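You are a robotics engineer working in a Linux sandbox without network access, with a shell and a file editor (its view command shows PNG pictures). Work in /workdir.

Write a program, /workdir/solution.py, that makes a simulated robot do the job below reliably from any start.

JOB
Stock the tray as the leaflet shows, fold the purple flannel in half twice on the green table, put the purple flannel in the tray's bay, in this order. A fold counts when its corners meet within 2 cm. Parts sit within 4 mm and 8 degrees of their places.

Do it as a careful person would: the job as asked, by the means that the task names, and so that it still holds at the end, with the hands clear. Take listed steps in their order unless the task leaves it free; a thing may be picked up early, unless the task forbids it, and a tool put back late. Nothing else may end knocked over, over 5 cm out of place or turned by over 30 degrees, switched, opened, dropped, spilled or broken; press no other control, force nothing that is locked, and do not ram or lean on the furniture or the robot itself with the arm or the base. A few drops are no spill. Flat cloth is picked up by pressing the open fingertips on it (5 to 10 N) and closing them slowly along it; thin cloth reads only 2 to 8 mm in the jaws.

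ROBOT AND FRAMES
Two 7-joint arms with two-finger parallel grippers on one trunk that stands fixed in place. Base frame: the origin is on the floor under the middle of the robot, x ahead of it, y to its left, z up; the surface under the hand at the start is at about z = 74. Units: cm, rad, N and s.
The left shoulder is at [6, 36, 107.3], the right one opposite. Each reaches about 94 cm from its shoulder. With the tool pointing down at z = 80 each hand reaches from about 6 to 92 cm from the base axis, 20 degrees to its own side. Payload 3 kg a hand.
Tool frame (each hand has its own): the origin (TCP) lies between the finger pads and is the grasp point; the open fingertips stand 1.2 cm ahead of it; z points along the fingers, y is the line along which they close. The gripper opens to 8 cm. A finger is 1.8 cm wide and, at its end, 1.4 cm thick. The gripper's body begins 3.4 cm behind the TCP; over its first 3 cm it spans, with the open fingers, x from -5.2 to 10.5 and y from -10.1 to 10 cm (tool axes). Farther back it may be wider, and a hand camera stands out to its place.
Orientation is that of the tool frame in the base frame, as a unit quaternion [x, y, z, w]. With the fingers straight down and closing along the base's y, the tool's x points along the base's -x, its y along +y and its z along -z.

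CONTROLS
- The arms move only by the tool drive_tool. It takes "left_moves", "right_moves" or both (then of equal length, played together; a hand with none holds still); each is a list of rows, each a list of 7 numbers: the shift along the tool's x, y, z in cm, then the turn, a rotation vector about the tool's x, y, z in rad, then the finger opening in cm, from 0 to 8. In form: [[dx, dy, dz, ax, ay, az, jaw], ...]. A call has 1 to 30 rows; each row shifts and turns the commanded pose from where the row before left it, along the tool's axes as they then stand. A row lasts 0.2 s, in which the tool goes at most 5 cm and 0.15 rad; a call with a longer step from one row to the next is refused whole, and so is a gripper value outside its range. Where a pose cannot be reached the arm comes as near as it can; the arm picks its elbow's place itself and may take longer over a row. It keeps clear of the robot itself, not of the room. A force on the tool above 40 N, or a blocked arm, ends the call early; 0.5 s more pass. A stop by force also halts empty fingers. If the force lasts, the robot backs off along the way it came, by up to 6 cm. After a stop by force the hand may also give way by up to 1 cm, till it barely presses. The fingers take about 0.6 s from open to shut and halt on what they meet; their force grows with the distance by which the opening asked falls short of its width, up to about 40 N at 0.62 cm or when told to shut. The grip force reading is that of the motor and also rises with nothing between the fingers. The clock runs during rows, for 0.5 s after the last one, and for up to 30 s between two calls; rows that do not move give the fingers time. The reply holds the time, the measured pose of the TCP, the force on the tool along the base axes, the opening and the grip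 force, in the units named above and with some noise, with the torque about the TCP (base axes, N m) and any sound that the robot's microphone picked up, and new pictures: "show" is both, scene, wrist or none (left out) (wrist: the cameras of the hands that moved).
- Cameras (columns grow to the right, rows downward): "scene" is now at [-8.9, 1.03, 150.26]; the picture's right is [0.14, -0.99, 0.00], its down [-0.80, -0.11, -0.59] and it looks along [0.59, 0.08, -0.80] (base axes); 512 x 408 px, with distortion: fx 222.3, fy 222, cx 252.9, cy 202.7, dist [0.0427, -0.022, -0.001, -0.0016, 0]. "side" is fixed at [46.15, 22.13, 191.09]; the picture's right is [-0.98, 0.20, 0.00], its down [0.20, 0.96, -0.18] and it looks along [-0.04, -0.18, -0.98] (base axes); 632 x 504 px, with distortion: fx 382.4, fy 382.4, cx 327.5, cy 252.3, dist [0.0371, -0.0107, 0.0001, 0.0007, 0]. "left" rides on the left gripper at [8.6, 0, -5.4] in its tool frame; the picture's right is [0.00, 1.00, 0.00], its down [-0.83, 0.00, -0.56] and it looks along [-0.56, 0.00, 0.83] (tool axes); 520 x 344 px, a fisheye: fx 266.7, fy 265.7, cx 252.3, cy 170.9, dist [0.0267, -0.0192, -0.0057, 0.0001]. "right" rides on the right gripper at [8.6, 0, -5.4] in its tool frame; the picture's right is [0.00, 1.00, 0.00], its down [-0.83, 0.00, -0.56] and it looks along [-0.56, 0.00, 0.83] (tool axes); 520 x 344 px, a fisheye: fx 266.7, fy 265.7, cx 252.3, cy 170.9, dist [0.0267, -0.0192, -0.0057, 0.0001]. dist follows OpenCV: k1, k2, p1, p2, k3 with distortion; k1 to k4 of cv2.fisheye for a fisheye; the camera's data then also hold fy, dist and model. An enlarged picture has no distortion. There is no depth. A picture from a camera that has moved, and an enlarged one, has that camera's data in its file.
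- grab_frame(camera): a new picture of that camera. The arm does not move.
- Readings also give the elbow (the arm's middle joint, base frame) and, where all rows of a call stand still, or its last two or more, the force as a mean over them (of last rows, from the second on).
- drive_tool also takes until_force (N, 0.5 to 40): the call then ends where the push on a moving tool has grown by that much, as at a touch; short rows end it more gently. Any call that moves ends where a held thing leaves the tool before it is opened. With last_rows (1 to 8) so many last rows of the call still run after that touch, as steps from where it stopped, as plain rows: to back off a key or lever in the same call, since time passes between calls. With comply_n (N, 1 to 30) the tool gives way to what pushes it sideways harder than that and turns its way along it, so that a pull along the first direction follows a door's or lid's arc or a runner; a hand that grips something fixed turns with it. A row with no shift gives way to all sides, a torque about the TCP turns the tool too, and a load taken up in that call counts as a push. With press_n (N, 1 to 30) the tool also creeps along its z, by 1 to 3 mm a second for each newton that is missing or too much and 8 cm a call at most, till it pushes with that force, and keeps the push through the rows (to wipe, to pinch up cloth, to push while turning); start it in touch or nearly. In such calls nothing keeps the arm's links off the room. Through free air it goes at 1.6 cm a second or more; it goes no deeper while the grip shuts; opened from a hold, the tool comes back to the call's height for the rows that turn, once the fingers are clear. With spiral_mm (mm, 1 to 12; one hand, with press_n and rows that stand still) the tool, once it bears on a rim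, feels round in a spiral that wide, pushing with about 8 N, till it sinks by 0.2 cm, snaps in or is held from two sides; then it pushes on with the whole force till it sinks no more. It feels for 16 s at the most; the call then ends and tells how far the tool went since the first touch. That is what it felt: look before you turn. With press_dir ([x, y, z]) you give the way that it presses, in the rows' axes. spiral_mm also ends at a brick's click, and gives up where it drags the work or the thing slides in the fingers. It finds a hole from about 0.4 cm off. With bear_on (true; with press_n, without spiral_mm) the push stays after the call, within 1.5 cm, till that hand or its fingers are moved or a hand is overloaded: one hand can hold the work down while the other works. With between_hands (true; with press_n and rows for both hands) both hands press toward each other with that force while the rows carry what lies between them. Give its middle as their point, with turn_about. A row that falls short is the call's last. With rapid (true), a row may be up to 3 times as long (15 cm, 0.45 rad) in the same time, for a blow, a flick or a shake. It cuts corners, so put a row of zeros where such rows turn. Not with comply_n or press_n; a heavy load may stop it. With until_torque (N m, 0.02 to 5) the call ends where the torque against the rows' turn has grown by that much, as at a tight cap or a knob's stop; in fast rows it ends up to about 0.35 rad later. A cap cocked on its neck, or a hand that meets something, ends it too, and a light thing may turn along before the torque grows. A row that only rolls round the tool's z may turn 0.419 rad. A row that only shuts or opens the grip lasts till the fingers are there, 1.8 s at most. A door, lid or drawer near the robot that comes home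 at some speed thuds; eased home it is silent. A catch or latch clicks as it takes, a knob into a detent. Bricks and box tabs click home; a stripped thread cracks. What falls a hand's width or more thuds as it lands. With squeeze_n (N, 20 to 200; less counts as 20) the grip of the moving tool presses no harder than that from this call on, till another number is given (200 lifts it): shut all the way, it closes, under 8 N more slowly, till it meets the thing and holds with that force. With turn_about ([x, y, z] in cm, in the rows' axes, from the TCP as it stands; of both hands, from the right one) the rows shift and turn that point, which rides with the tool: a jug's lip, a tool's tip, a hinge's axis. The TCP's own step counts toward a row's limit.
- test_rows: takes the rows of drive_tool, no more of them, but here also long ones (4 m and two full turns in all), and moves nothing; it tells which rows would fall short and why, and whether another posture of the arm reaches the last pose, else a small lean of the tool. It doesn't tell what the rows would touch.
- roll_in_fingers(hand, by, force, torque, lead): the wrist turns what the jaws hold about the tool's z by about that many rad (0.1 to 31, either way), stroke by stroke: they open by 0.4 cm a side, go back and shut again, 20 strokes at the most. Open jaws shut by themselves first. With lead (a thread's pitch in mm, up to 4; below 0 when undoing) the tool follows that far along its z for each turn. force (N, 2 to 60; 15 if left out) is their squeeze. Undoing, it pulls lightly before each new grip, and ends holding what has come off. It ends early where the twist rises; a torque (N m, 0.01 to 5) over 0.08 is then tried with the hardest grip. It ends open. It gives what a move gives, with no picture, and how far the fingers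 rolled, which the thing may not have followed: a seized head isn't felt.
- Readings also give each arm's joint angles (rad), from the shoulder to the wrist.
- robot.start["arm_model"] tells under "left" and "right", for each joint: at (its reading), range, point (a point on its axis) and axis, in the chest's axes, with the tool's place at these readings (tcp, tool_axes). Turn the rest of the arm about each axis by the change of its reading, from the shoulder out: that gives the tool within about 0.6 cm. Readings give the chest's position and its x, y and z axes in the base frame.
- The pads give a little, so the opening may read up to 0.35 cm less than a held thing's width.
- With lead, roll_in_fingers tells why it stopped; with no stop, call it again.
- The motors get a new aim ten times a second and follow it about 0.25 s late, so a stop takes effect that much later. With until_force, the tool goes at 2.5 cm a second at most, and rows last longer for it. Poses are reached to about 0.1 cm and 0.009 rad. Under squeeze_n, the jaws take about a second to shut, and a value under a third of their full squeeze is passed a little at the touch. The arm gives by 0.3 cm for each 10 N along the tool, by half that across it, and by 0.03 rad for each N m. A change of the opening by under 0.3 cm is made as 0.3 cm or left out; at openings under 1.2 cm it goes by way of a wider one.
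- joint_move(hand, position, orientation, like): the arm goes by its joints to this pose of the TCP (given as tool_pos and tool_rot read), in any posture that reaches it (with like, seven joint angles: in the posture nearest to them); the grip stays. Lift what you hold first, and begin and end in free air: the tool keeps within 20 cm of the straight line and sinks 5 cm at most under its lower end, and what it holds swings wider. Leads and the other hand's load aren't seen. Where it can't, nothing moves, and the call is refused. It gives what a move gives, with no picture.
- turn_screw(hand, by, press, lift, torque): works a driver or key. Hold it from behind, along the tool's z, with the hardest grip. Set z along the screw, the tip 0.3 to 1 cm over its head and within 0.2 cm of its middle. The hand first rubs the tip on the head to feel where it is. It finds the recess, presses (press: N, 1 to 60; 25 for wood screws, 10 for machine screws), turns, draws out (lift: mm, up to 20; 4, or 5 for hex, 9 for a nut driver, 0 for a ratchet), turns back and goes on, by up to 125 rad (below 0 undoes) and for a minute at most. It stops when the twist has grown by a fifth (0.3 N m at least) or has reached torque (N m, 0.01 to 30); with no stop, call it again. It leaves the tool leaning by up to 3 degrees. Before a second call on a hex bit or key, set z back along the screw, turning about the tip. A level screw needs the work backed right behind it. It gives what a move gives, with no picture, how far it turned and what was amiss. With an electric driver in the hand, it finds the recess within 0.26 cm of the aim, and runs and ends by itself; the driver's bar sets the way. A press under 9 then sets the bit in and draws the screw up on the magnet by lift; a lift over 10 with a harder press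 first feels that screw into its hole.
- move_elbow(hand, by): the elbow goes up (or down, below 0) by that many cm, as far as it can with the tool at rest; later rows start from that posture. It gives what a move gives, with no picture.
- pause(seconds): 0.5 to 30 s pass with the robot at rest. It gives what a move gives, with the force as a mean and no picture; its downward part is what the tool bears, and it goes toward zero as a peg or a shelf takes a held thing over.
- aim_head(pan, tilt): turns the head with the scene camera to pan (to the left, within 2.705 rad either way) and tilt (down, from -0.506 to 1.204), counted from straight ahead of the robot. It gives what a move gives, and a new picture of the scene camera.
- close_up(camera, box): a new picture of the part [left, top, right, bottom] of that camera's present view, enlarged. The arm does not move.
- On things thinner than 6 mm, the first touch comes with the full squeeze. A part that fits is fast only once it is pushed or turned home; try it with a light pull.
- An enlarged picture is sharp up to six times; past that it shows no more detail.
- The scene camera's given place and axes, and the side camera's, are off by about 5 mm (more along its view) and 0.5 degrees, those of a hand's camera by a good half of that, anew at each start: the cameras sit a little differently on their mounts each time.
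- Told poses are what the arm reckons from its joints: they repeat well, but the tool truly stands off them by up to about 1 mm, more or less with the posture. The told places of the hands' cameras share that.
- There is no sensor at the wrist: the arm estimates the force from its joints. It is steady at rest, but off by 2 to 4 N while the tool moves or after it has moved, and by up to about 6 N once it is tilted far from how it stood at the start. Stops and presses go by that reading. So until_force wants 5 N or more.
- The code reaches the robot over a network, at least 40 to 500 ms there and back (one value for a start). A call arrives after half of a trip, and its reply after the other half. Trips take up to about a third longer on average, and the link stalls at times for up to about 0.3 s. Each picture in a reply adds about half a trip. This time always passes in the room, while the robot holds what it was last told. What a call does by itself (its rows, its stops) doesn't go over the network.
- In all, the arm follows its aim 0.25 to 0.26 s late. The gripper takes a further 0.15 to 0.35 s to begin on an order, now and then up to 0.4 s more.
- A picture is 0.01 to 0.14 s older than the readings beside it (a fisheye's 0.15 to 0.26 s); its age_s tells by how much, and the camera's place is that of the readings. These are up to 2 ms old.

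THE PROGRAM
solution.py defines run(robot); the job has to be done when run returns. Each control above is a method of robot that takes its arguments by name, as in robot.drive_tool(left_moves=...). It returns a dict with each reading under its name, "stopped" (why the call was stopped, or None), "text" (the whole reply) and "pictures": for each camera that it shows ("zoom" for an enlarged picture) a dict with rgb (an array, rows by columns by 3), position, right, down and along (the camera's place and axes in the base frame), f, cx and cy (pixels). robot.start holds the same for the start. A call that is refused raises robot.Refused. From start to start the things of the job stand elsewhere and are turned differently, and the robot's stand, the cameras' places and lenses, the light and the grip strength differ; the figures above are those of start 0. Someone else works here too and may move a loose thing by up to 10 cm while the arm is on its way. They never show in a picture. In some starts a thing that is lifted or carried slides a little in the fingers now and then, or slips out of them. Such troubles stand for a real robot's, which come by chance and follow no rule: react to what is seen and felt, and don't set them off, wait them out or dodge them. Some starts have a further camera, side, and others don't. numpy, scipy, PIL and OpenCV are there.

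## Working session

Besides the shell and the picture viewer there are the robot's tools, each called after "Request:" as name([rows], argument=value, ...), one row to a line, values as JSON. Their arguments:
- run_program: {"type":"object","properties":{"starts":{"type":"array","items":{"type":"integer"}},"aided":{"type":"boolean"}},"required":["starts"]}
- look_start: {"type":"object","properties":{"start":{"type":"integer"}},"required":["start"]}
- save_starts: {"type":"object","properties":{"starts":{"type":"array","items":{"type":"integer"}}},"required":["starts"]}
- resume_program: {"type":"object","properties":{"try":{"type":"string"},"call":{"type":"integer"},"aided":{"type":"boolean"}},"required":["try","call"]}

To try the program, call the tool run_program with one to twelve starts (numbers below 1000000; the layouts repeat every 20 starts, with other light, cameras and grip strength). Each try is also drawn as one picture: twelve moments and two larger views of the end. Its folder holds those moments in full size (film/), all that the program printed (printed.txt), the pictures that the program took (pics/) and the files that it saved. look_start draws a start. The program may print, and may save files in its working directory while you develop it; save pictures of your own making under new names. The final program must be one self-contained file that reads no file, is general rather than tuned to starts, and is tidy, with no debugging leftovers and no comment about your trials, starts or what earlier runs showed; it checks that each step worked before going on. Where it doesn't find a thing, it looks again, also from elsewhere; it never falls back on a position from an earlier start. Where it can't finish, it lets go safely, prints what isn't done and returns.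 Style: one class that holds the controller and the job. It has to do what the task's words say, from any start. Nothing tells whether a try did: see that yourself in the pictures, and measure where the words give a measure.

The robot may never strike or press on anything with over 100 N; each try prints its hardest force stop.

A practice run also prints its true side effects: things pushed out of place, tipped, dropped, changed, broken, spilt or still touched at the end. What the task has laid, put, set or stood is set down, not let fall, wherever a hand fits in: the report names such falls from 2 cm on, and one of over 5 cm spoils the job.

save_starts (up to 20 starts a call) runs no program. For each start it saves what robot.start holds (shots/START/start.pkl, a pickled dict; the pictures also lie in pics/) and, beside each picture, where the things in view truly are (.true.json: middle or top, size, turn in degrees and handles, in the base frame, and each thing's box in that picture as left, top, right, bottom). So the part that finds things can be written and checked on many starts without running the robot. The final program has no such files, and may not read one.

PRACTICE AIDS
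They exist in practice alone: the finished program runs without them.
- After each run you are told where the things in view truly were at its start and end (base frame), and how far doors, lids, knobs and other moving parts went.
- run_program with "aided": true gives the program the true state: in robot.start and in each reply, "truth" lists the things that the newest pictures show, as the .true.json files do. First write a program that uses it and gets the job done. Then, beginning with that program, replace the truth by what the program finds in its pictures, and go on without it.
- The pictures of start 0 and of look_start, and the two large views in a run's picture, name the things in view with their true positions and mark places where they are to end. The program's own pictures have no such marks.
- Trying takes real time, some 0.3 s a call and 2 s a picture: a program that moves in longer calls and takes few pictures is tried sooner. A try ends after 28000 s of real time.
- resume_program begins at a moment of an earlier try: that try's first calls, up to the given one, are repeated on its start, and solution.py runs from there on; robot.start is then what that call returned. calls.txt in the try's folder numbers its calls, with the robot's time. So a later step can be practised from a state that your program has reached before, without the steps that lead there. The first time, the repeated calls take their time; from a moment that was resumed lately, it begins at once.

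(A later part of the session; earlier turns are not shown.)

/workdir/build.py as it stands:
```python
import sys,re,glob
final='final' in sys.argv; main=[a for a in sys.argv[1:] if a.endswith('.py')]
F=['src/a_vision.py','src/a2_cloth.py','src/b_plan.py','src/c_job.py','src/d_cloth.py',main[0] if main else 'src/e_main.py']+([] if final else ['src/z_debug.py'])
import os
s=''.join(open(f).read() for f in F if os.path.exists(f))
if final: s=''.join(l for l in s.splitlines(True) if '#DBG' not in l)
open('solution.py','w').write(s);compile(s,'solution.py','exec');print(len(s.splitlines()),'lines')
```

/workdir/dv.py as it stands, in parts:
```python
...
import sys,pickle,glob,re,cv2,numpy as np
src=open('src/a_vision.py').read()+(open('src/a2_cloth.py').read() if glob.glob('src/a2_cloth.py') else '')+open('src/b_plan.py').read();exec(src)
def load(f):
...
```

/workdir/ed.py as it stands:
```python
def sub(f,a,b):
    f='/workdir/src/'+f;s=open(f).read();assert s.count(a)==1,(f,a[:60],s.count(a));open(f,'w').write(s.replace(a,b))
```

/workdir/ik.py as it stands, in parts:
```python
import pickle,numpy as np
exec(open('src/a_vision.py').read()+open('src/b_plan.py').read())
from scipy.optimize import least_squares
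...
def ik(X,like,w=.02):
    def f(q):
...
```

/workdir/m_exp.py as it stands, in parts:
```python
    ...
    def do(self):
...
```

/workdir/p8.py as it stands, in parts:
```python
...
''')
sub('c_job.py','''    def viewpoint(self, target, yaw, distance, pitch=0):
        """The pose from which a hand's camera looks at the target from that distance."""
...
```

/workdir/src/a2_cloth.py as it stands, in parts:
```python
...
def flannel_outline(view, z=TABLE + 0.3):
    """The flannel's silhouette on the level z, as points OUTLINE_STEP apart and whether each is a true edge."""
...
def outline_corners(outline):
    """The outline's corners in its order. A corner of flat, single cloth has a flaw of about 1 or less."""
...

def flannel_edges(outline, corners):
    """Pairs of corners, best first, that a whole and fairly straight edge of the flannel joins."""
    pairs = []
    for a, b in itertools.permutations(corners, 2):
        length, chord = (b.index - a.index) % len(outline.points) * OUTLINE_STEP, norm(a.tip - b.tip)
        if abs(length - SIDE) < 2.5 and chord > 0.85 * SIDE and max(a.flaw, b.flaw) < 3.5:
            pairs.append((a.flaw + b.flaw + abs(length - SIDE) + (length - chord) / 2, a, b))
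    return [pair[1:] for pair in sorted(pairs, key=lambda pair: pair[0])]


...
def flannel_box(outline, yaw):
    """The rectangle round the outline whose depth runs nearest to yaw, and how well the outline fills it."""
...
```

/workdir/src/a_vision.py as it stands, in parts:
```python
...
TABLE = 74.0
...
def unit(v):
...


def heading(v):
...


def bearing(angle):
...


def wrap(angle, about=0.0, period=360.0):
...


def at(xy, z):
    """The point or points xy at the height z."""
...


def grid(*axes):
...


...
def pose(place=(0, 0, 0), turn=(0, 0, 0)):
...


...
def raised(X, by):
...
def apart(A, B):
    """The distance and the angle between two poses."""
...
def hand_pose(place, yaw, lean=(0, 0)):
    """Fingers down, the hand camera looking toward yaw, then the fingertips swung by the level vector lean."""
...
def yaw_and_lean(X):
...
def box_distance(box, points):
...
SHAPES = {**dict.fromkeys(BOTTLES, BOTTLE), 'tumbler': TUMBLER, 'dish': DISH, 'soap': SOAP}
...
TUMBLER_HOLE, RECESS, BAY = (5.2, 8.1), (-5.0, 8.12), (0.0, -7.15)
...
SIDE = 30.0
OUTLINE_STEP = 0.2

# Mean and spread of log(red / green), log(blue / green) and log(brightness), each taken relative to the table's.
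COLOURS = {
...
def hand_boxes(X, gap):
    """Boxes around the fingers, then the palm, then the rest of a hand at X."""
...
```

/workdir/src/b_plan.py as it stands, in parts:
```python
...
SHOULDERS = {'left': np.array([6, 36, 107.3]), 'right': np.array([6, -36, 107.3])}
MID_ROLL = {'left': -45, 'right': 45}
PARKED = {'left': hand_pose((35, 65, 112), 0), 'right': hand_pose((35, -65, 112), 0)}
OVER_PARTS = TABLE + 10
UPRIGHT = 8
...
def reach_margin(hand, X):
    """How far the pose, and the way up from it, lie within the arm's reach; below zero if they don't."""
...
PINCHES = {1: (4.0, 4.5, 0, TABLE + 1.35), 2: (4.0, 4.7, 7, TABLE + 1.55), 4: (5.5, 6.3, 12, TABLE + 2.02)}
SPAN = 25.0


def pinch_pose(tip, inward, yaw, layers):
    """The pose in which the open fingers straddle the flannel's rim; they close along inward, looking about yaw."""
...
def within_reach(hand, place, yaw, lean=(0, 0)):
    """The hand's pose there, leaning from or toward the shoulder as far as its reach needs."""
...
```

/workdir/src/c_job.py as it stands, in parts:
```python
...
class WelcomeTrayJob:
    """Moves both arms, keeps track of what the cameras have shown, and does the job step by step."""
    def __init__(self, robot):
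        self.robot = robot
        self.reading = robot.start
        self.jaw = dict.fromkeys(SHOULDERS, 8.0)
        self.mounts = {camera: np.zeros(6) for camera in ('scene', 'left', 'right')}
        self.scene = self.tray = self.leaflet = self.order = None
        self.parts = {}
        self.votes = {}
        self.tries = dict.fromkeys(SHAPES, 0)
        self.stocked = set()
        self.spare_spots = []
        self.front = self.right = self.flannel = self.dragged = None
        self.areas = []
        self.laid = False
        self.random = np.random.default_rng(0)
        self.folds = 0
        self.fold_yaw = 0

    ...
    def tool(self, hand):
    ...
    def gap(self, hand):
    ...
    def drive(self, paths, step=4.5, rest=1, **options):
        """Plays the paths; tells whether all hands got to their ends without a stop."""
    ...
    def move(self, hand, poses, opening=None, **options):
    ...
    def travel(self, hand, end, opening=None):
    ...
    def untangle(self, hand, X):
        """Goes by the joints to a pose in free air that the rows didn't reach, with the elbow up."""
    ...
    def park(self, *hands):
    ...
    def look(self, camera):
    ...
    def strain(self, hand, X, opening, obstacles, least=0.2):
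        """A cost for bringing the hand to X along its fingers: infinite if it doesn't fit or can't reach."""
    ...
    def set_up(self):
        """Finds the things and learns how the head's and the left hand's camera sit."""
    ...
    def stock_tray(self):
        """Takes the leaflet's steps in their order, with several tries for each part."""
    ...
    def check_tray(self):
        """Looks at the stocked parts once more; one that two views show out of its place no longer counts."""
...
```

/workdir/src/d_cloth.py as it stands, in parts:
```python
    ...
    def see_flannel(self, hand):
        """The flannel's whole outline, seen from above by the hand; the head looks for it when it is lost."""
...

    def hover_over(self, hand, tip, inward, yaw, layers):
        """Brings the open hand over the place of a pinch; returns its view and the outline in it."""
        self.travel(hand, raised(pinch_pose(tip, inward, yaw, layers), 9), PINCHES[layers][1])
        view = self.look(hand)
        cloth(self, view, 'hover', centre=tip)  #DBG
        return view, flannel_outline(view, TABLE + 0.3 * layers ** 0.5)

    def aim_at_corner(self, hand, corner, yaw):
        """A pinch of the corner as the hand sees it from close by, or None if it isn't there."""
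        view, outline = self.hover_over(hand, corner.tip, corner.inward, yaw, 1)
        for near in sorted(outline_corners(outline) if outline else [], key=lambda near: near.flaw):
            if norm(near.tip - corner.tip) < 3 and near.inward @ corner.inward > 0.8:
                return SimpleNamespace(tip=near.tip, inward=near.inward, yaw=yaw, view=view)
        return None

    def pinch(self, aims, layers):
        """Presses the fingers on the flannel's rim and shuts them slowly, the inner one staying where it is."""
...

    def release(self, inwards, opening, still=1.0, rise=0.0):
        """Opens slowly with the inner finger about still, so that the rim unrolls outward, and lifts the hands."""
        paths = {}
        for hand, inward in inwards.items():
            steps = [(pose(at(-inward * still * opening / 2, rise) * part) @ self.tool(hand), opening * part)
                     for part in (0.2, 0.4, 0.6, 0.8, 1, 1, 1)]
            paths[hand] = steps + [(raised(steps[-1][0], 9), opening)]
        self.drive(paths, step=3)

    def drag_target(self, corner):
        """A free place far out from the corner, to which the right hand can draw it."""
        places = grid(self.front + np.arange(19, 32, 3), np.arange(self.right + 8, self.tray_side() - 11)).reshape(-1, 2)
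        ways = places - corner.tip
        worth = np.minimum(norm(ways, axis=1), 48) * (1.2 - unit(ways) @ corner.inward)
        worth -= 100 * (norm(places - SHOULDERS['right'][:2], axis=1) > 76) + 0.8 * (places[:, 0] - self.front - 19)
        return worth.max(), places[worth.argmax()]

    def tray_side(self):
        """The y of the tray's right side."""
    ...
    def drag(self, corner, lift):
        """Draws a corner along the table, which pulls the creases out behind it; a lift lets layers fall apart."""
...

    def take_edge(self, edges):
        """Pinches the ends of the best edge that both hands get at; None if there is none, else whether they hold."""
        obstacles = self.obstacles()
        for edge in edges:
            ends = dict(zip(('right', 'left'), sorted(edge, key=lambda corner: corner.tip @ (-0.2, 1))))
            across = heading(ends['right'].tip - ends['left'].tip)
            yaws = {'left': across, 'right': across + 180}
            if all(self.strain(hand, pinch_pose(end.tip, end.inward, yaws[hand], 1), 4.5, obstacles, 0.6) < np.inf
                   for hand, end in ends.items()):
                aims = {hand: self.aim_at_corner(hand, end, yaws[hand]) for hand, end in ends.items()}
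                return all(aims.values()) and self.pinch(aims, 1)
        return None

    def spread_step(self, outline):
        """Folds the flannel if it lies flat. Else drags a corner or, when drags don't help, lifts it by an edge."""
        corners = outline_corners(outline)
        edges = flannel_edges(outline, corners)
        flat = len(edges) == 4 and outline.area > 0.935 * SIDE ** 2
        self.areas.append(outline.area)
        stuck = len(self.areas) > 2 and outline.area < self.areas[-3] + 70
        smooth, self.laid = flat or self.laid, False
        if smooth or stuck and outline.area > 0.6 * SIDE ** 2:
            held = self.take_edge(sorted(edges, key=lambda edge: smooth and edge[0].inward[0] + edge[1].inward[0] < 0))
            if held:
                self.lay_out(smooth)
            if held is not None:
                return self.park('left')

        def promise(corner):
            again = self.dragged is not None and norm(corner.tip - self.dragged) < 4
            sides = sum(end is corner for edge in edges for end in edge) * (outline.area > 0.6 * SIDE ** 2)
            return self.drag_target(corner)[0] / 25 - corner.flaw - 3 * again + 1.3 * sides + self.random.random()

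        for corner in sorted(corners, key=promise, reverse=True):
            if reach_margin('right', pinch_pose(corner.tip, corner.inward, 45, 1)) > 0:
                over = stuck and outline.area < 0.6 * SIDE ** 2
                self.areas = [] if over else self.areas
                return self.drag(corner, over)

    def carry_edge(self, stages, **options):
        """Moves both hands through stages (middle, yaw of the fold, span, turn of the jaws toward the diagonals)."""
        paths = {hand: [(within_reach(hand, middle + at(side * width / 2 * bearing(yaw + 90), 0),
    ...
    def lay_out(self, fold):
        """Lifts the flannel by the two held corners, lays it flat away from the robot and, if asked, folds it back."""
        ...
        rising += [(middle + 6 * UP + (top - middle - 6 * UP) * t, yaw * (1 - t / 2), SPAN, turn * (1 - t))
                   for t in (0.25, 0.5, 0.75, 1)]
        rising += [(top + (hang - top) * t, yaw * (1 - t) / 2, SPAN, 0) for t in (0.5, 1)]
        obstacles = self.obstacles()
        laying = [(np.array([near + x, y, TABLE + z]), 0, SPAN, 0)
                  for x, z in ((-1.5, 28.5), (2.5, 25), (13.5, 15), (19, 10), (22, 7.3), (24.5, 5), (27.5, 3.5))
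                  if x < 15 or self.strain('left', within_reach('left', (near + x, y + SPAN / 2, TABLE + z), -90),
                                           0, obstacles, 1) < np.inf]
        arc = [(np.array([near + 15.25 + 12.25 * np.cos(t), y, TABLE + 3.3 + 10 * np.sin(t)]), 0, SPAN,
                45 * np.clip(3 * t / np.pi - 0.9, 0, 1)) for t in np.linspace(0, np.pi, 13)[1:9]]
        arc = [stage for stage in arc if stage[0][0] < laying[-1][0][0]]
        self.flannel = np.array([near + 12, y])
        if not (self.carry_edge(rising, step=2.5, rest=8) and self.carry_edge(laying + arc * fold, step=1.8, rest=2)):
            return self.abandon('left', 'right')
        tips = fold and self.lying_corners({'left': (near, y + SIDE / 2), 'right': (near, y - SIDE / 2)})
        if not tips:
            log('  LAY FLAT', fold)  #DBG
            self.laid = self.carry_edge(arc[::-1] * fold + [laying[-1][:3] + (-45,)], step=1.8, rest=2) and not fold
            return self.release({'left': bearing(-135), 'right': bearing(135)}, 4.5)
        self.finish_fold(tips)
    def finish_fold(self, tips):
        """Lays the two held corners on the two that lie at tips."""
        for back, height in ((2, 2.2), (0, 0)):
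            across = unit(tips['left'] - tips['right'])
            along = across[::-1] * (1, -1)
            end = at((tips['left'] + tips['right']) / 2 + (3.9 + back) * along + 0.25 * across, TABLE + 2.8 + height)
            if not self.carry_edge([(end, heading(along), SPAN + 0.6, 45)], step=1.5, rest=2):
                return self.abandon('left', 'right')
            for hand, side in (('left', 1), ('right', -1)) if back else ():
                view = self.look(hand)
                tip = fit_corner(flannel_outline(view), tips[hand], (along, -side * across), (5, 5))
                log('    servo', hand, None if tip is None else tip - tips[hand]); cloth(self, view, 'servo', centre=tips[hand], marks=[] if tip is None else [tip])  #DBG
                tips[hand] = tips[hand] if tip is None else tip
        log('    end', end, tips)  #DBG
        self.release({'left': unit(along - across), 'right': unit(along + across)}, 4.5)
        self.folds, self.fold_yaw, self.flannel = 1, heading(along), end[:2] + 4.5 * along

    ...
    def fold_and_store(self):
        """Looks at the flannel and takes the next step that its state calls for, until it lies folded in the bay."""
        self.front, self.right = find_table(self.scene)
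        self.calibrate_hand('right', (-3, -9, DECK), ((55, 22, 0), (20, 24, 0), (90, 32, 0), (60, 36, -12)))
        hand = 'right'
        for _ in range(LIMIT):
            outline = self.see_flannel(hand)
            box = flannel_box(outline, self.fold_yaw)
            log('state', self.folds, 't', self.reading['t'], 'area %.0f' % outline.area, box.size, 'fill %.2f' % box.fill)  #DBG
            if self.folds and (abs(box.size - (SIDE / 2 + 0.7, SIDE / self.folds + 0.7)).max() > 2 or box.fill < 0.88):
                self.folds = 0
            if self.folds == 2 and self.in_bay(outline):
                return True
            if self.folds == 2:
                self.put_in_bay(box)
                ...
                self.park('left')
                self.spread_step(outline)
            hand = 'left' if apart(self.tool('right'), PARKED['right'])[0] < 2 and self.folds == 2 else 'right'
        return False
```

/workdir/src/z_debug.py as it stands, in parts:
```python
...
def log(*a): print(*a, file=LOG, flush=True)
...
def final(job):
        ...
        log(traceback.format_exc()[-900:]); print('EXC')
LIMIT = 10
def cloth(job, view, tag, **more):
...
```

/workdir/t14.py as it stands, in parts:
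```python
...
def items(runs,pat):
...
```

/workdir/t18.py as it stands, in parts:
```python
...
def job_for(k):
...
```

```bash
cd /workdir; cp -r src src_bak2; cat > /tmp/e.py <<'E'
from ed import sub
sub('b_plan.py',"OVER_PARTS =","WAITING = hand_pose((60, 44, 101), -40)\nOVER_PARTS =")
sub('b_plan.py',"SPAN = 25.0\n","SPAN = 25.0\n")
sub('c_job.py',"self.front = self.right = self.flannel = self.dragged = None","self.front = self.right = self.flannel = None\n        self.dragged = SimpleNamespace(tip=np.zeros(2), inward=np.zeros(2))")
s=open('src/d_cloth.py').read()
def cut(name,new):
    global s
    a=s.index('    def %s('%name);b=s.index('\n    def ',a)+1
    s=s[:a]+new+('\n' if new else '')+s[b:]
cut('hover_over','''    def stand_by(self):
        """Brings the left hand beside the tray, out of the right one's way, its arm stretched and its elbow up."""
        if apart(self.tool('left'), WAITING)[0] > 2:
            self.travel('left', WAITING, 8)
        if abs(self.reading['left_joint angles'][2]) > 0.6:
            self.untangle('left', WAITING)

    def hover_over(self, hand, tip, inward, yaw, layers):
        """Brings the open hand over the place of a pinch; returns its view and the outline in it."""
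        there = self.travel(hand, raised(pinch_pose(tip, inward, yaw, layers), 9), PINCHES[layers][1])
        view = self.look(hand)
        cloth(self, view, 'hover', centre=tip); log('    joints', hand, self.reading[hand + '_joint angles'])  #DBG
        return view, flannel_outline(view, TABLE + 0.3 * layers ** 0.5) if there else None
''')
cut('release','''    def release(self, inwards, opening, still=1.0, rise=0.0):
        """Cracks the jaws, opens them slowly with the inner finger about still so that the rim unrolls, and lifts."""
        self.drive({hand: [(self.tool(hand), CRACK)] * 3 for hand in inwards})
        paths = {}
        for hand, inward in inwards.items():
            steps = [(pose(at(-inward * still * (opening - CRACK) / 2, rise) * part) @ self.tool(hand),
                      CRACK + (opening - CRACK) * part) for part in np.minimum(np.arange(1, 9) / 6, 1)]
            paths[hand] = steps + [(raised(steps[-1][0], 9), opening)]
        self.drive(paths, step=3)
''')
cut('drag_target','''    def drag_target(self, tip, inward):
        """A free place far out from a point of the rim, to which the right hand can draw it, and its worth."""
        places = grid(self.front + np.arange(19, 32, 3), np.arange(self.right + 8, self.tray_side() - 9)).reshape(-1, 2)
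        worth = np.minimum(norm(places - tip, axis=1), 48) * (1.2 - unit(places - tip) @ inward)
        worth -= 100 * (norm(places - SHOULDERS['right'][:2], axis=1) > 76) + 0.8 * abs(places[:, 0] - self.front - 22)
        return places[worth.argmax()], worth.max()
''')
cut('drag','''    def drag(self, corner, lift=False, flip=False):
        """Draws a corner along the table, which rolls out what is folded under. A lift lets layers fall apart."""
        behind, shoulder = -corner.inward if flip else corner.inward, SHOULDERS['right'][:2]
        target = self.drag_target(corner.tip, behind)[0]
        bend = np.clip(corner.tip - 9 * behind, (self.front + 9, self.right + 6), (np.inf, self.tray_side() - 9))
        turn = wrap(heading(bend - target) - heading(behind))
        swing = turn - heading(target - shoulder) + heading(corner.tip - shoulder)
        yaw = heading(corner.tip - shoulder) + MID_ROLL['right'] - np.clip(swing, -90, 90) / 2
        aim = self.aim_at_corner('right', corner, yaw)
        self.dragged = corner
        if aim is None or not self.pinch({'right': aim}, 1):
            return
        start, turn = self.tool('right'), turn - swing + np.clip(swing, -90, 90)
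        poses = [within_reach('right', at((1 - t) ** 2 * start[:2, 3] + 2 * t * (1 - t) * bend + t ** 2 * target,
                                          TABLE + (3 if t < 1 else 2.4)),
                              yaw_and_lean(start)[0] + turn * min(1.5 * t, 1)) for t in np.linspace(0, 1, 13)]
        if lift:
            poses[:9] = map(raised, poses[:1] * 2 + poses[2:9], (8, 36, 33, 28, 23, 18, 13, 8, 4))
        log('  drag', corner.tip, 'flaw %.1f' % corner.flaw, 'to', target, 'turn %.0f' % turn, 'LIFT' * bool(lift), 'FLIP' * bool(flip))  #DBG
        self.move('right', poses, step=2.5)
        inward = self.tool('right')[:2, 1] * np.sign(start[:2, 1] @ aim.inward)
        self.dragged = SimpleNamespace(tip=self.tool('right')[:2, 3] - 3.5 * inward, inward=inward)
        self.flannel = self.tool('right')[:2, 3] + 15 * unit(bend - target)
        self.release({'right': inward}, 4.5)
''')
cut('take_edge','''    def take_edge(self, edges):
        """Pinches the ends of the first edge that both hands get at; None if there is none, else whether they hold."""
        obstacles = self.obstacles()
        for edge in edges:
            ends = dict(zip(('right', 'left'), sorted(edge, key=lambda corner: corner.tip[1])))
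            across = heading(ends['right'].tip - ends['left'].tip)
            yaws = {'left': across, 'right': across + 180}
            poses = {hand: pinch_pose(end.tip, end.inward, yaws[hand], 1) for hand, end in ends.items()}
            if side_by_side(poses) and all(self.strain(hand, X, 4.5, obstacles, 0.6) < np.inf
                                           for hand, X in poses.items()):
                aims = {}
                for hand, end in ends.items():
                    aims[hand] = self.aim_at_corner(hand, end, yaws[hand])
                    if aims[hand] is None:
                        return False
                return self.pinch(aims, 1)
        return None
''')
cut('spread_step','''    def spread_step(self, outline):
        """Folds the flannel if it lies flat, lays it out by an edge if it lies mostly open, and else drags it."""
        corners = outline_corners(outline)
        edges = flannel_edges(outline, corners) if outline.area > 0.7 * SIDE ** 2 else []
        flat = len(edges) == 4 and outline.area > 0.935 * SIDE ** 2
        self.idle = self.idle + 1 if outline.area < self.area + 45 else 0
        smooth, self.laid, self.area = flat or self.laid, False, outline.area
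        if self.idle % 4 < 3:
            held = self.take_edge(sorted(edges, key=lambda edge: smooth and edge[0].inward[0] + edge[1].inward[0] < 0))
            if held:
                self.lay_out(smooth)
            if held is not None:
                return

        def promise(corner):
            again = norm(corner.tip - self.dragged.tip) < 4
            same_way = abs(corner.inward @ self.dragged.inward) * (self.idle > 0 and not flat)
            sides = sum(end is corner for edge in edges for end in edge)
            return (self.drag_target(corner.tip, corner.inward)[1] / 25 - corner.flaw - 3 * again - 4 * same_way
                    + 2.2 * sides + self.random.random() * (1 + self.idle / 2))

        self.stand_by()
        for corner in sorted(corners + outline_flanks(outline), key=promise, reverse=True):
            X = pinch_pose(corner.tip, corner.inward, 45, 1)
            if self.strain('right', X, 4.5, self.obstacles(), 0.5) < np.inf:
                lift = self.idle % 3 == 2 and outline.area < 0.7 * SIDE ** 2
                return self.drag(corner, lift, lift and self.idle % 2 == 0)
''')
s=s.replace('''        for near in sorted(outline_corners(outline) if outline else [], key=lambda near: near.flaw):
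''','''        for near in sorted(outline_corners(outline) + outline_flanks(outline) if outline else [],
                           key=lambda near: near.flaw):
''')
a=s.index("        arc = [(np.array([near + 15.25");b=s.index("        self.flannel = np.array([near + 12, y])")
s=s[:a]+'''        arc = [(np.array([near + x, y, TABLE + z]), 0, SPAN, turn) for x, z, turn in
               ((24.5, 7, 0), (20, 9, 10), (15, 8.5, 30), (10, 7, 45)) if near + x < laying[-1][0][0]]
'''+s[b:]
s=s.replace("+ (3.9 + back) * along + 0.25 * across","+ (2.2 + back) * along + 0.7 * across").replace("SPAN + 0.6, 45)]","SPAN + 0.7, 45)]")
s=s.replace("self.release({'left': unit(along - across), 'right': unit(along + across)}, 4.5)","self.release({'left': unit(along - across), 'right': unit(along + across)}, 5)")
s=s.replace("        self.drive({hand: [(self.tool(hand), CRACK)] * 3 for hand in inwards})","        crack = max(self.gap(hand) for hand in inwards) + 0.9\n        self.drive({hand: [(self.tool(hand), crack)] * 3 for hand in inwards})").replace('CRACK','crack')
s=s.replace('''                self.park('left')
                self.spread_step(outline)
''','''                self.spread_step(outline)
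''').replace('''        for _ in range(LIMIT):
''','''        for _ in range(LIMIT):
            if hand == 'right':
                self.stand_by()
''')
open('src/d_cloth.py','w').write(s)
sub('c_job.py',"        self.areas = []\n","        self.area = self.idle = 0\n")
open('src/b_plan.py','a').write('''

def side_by_side(poses):
    """Whether both arms get to their poses with ease, without one passing over the other hand or the chest."""
    ways = {hand: X[:2, 3] - SHOULDERS[hand][:2] for hand, X in poses.items()}
    between = poses['left'][:2, 3] - poses['right'][:2, 3]
    return heading(ways['left']) > -61 and all(
        reach_margin(hand, poses[hand]) > 1.8 and (between @ way[::-1] * 0 + between @ bearing(heading(way) + 90) > 18
                                                    or side * between @ way < 0)
        for (hand, way), side in zip(sorted(ways.items()), (1, -1)))
''')
sub('b_plan.py',"(between @ way[::-1] * 0 + between @ bearing(heading(way) + 90) > 18\n                                                    or side * between @ way < 0)","(between @ bearing(heading(way) + 90) > 18 or side * between @ way < 0)")
sub('a2_cloth.py','''def flannel_edges(''','''def outline_flanks(outline):
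    """The rim's farthest points in eight directions, which serve as corners where no real one will do."""
    ways = bearing(np.arange(0, 360, 45)).T
    return [SimpleNamespace(tip=outline.points[i], inward=-way, flaw=4.0)
            for way, i in zip(ways, (outline.points @ ways.T).argmax(0)) if outline.seen[i]]


def flannel_edges(''')
E
python3 /tmp/e.py; tail -12 src/b_plan.py
```

```text
    outward = unit(np.array(place[:2]) - SHOULDERS[hand][:2])
    poses = [hand_pose(place, yaw, lean + extra * outward) for extra in sorted(range(-24, 29, 4), key=abs)]
    return max(poses, key=lambda X: min(reach_margin(hand, X), 1.5))


def side_by_side(poses):
    """Whether both arms get to their poses with ease, without one passing over the other hand or the chest."""
    ways = {hand: X[:2, 3] - SHOULDERS[hand][:2] for hand, X in poses.items()}
    between = poses['left'][:2, 3] - poses['right'][:2, 3]
    return heading(ways['left']) > -61 and all(
        reach_margin(hand, poses[hand]) > 1.8 and (between @ bearing(heading(way) + 90) > 18 or side * between @ way < 0)
        for (hand, way), side in zip(sorted(ways.items()), (1, -1)))
```

```bash
cd /workdir; cat > /tmp/e.py <<'E'
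from ed import sub
sub('d_cloth.py','''        for near in sorted(outline_corners(outline) + outline_flanks(outline) if outline else [],
                           key=lambda near: near.flaw):
''','''        found = outline_corners(outline) + outline_flanks(outline) * int(corner.flaw >= FLANK) if outline else []
        for near in sorted(found, key=lambda near: near.flaw):
''')
sub('a2_cloth.py',"flaw=4.0)","flaw=FLANK)")
sub('a_vision.py',"OUTLINE_STEP = 0.2\n","OUTLINE_STEP = 0.2\nFLANK = 4.0\n")
sub('z_debug.py',"LIMIT = 10","LIMIT = 16")
E
python3 /tmp/e.py; cat > m_exp.py <<'E'

    def truth(self, hand='right'):
        view = self.look(hand); cloth(self, view, 'exp')
        return np.array(TRUTH['purple flannel']['own_corners'])

    def exp_carry(self, k, last):
        rng = self.rng
        outline = self.see_flannel('left'); C = np.array(TRUTH['purple flannel']['own_corners'])
        box = flannel_box(outline, self.fold_yaw); along, across = box.axes
        if abs(box.size - 16).max() > 3: return False
        corner = box.middle - box.size[0] / 2 * along + box.size[1] / 2 * across
        mode = 'near3' if last else rng.choice(['near3', 'near5', 'near11', 'far', 'spine']); rise = 1.2
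        w, d = box.size[1], box.size[0]
        tip, inward = {'near3': (corner - 3 * across, along), 'near5': (corner - 5 * across, along), 'near11': (corner - 11 * across, along),
                       'far': (corner + d * along - w / 2 * across, -along), 'spine': (corner + d / 2 * along - w * across, across)}[mode]
        yaw = heading(-across) if mode != 'spine' else heading(along)
        view, _ = self.hover_over('left', tip, inward, yaw, 4)
        if not self.pinch({'left': SimpleNamespace(tip=tip, inward=inward, yaw=yaw, view=view)}, 4): return True
        start = self.tool('left'); gap = self.gap('left'); p0 = start[:2, 3]
        far = {'near3': corner + 15.5 * (along - across), 'near5': corner + 15.5 * along - 12 * across, 'near11': corner + 15.5 * along - 3 * across}.get(mode, p0 + 11 * inward)
        way = unit(far - p0); L = max(norm(far - p0), 13)
        turn = -heading(along); R = pose(turn=(0, 0, turn))[:2, :2]
        goal = (self.tray[:2, 3] + BAY + (-7.8, 8.3) if last else self.home) + R @ (p0 - corner); way2 = R @ way; zf = 0.6 * last
        yaw = yaw_and_lean(start)[0]
        lifted = [raised(start, 2), within_reach('left', at(p0 + 0.35 * L * way, TABLE + 0.6 * L), yaw), within_reach('left', at(p0 + 0.8 * L * way, TABLE + L + 6), yaw)]
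        laying = [within_reach('left', at(goal + x * L * way2, TABLE + zf + z), yaw + turn) for x, z in ((0.9, L + 6), (0.9, L + 1.5), (0.6, 0.68 * L + 1.5), (0.25, 0.35 * L + 1.5), (0, 3.6))]
        self.move('left', lifted + laying[:1], step=2, rest=4); H = self.truth('left') - self.tool('left')[:3, 3]
        self.move('left', laying[1:], step=1.5, rest=2); f = self.reading['left_ft_force']; B = self.truth('left')
        self.release({'left': R @ inward}, 6.5, still=0.7, rise=rise + 0.6 * last)
        E = self.truth('left')
        def spread(C): return norm(C[:, None, :2] - C[None, :, :2], axis=-1).max()
        o = np.argsort(C[:, 2])
        log('CARRY', k, mode, 'gap', gap, 'before %.2f hang %.2f laid %.2f after %.2f' % (spread(C), norm(H[:, None] - H[None], axis=-1).max(), spread(B), spread(E)), 'land', E[:, :2].mean(0) - (goal - R @ (p0 - corner)), 'moves', *((E - E.mean(0))[o, :2] - (C - C.mean(0))[o, :2] @ R.T).round(1), 'F', f[2])
        self.fold_yaw = 0; self.flannel = goal + 5 * way2
        return True

    def exp_wipe(self):
        outline = self.see_flannel('left'); C = np.array(TRUTH['purple flannel']['own_corners']); o = np.argsort(C[:, 2])
        box = flannel_box(outline, self.fold_yaw); along, across = box.axes
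        if abs(box.size - 16).max() > 3: return
        p = C[o[3], :2] + 3.5 * (along - across); d = C[o[:3], :2].mean(0) - C[o[3], :2]; d = 1.5 * unit(d); z = self.rng.choice([2.3, 2.8])
        self.travel('left', hand_pose(at(p, TABLE + 8), -90), 0.5)
        self.move('left', [hand_pose(at(p, TABLE + z), -90)], step=1, rest=2); f = self.reading['left_ft_force']; B = self.truth('left')
        self.move('left', [hand_pose(at(p + d, TABLE + z), -90)], step=0.4, rest=2)
        self.move('left', [hand_pose(at(p + d, TABLE + 10), -90)], step=1.5, rest=2); E = self.truth('left')
        log('WIPE', z, 'F', f, 'd', d, 'press', *(B - C)[o].round(1), 'moves', *(E - C)[o].round(1))

    def put_in_bay(self, box):
        self.park('right'); self.home = np.array([max(self.front + 6, 38), self.tray_side() - 6])
        for k in range(4):
            if not self.exp_carry(k, False): break
        self.exp_wipe()
        self.exp_carry(9, True)
        self.see_flannel('left'); self.check_tray(); log('STOCKED', len(self.stocked), 't', self.reading['t']); self.park(); self.look('scene'); final(self)
        raise StopIteration

    def do(self):
        self.set_up(); self.stock_tray(); self.check_tray(); self.stock_tray(); self.park(); self.scene = self.look('scene'); final(self)
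        self.rng = np.random.default_rng(int(self.scene.rgb.sum()))
        try: self.fold_and_store()
        except StopIteration: pass


def run(robot):
    WelcomeTrayJob(robot).do()
E
python3 build.py m_exp.py; cat > t20.py <<'E'
from t18 import *
for k in (0,3,7,12):
    j=job_for(k)
    for n in SHAPES: j.parts[n]=j.goal(n)
    O=j.obstacles();goal=j.tray[:2,3]+BAY+(-7.8,8.3)+(5,-3);way=unit((10.5,-12.5));L=16.3
    print(j.tray[:2,3],[round(min(box_distance(b,O).min() for b in hand_boxes(within_reach('left',at(goal+x*L*way,74.6+z),-90),1.2)),1) for x,z in ((.9,L+6),(.9,L+1.5),(.6,.68*L+1.5),(.25,.35*L+1.5),(.12,5.3),(0,3.6))],
      min(box_distance(b,O).min() for b in hand_boxes(within_reach('left',at(goal-(2,0),74.6+5.4),-90),6.5)),'wait',min(box_distance(b,O).min() for b in hand_boxes(WAITING,8)))
E
python3 t20.py; python3 - <<'E'
from ik import *
q,e=ik(WAITING,np.array([-.15,.3,0,2,0,1.2,-.8]));print(q.round(2),e)
E
```

```text
1885 lines
[55.4 17. ] [np.float64(11.3), np.float64(9.2), np.float64(9.1), np.float64(2.6), np.float64(0.7), np.float64(0.4)] 2.4703238654071247 wait 15.868593971770048
[55.4 32. ] [np.float64(19.0), np.float64(14.6), np.float64(9.1), np.float64(2.6), np.float64(0.7), np.float64(0.4)] 2.470323865407129 wait 17.200000000000006
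[60.4 27. ] [np.float64(19.0), np.float64(14.6), np.float64(9.1), np.float64(2.6), np.float64(0.7), np.float64(0.4)] 2.470323865407129 wait 17.200000000000006
[60.4 17. ] [np.float64(15.3), np.float64(13.2), np.float64(9.1), np.float64(2.6), np.float64(0.7), np.float64(0.4)] 2.4703238654071247 wait 18.144245810810464
[-0.15  0.06  0.    2.16 -0.    0.92 -0.85] 0.00014043981244923854
```

```bash
cd /workdir; sed -i 's/WAITING = hand_pose((60, 44, 101), -40)/WAITING = hand_pose((61, 50, 96), -30)/' src/b_plan.py; python3 build.py m_exp.py; python3 - <<'E'
from ik import *
q,e=ik(WAITING,np.array([-.15,.3,0,2,0,1.2,-.8]));print(q.round(2),e)
E
```

```text
1885 lines
[-0.24  0.19 -0.01  2.12  0.    0.82 -0.77] 0.00014857296682090494
```

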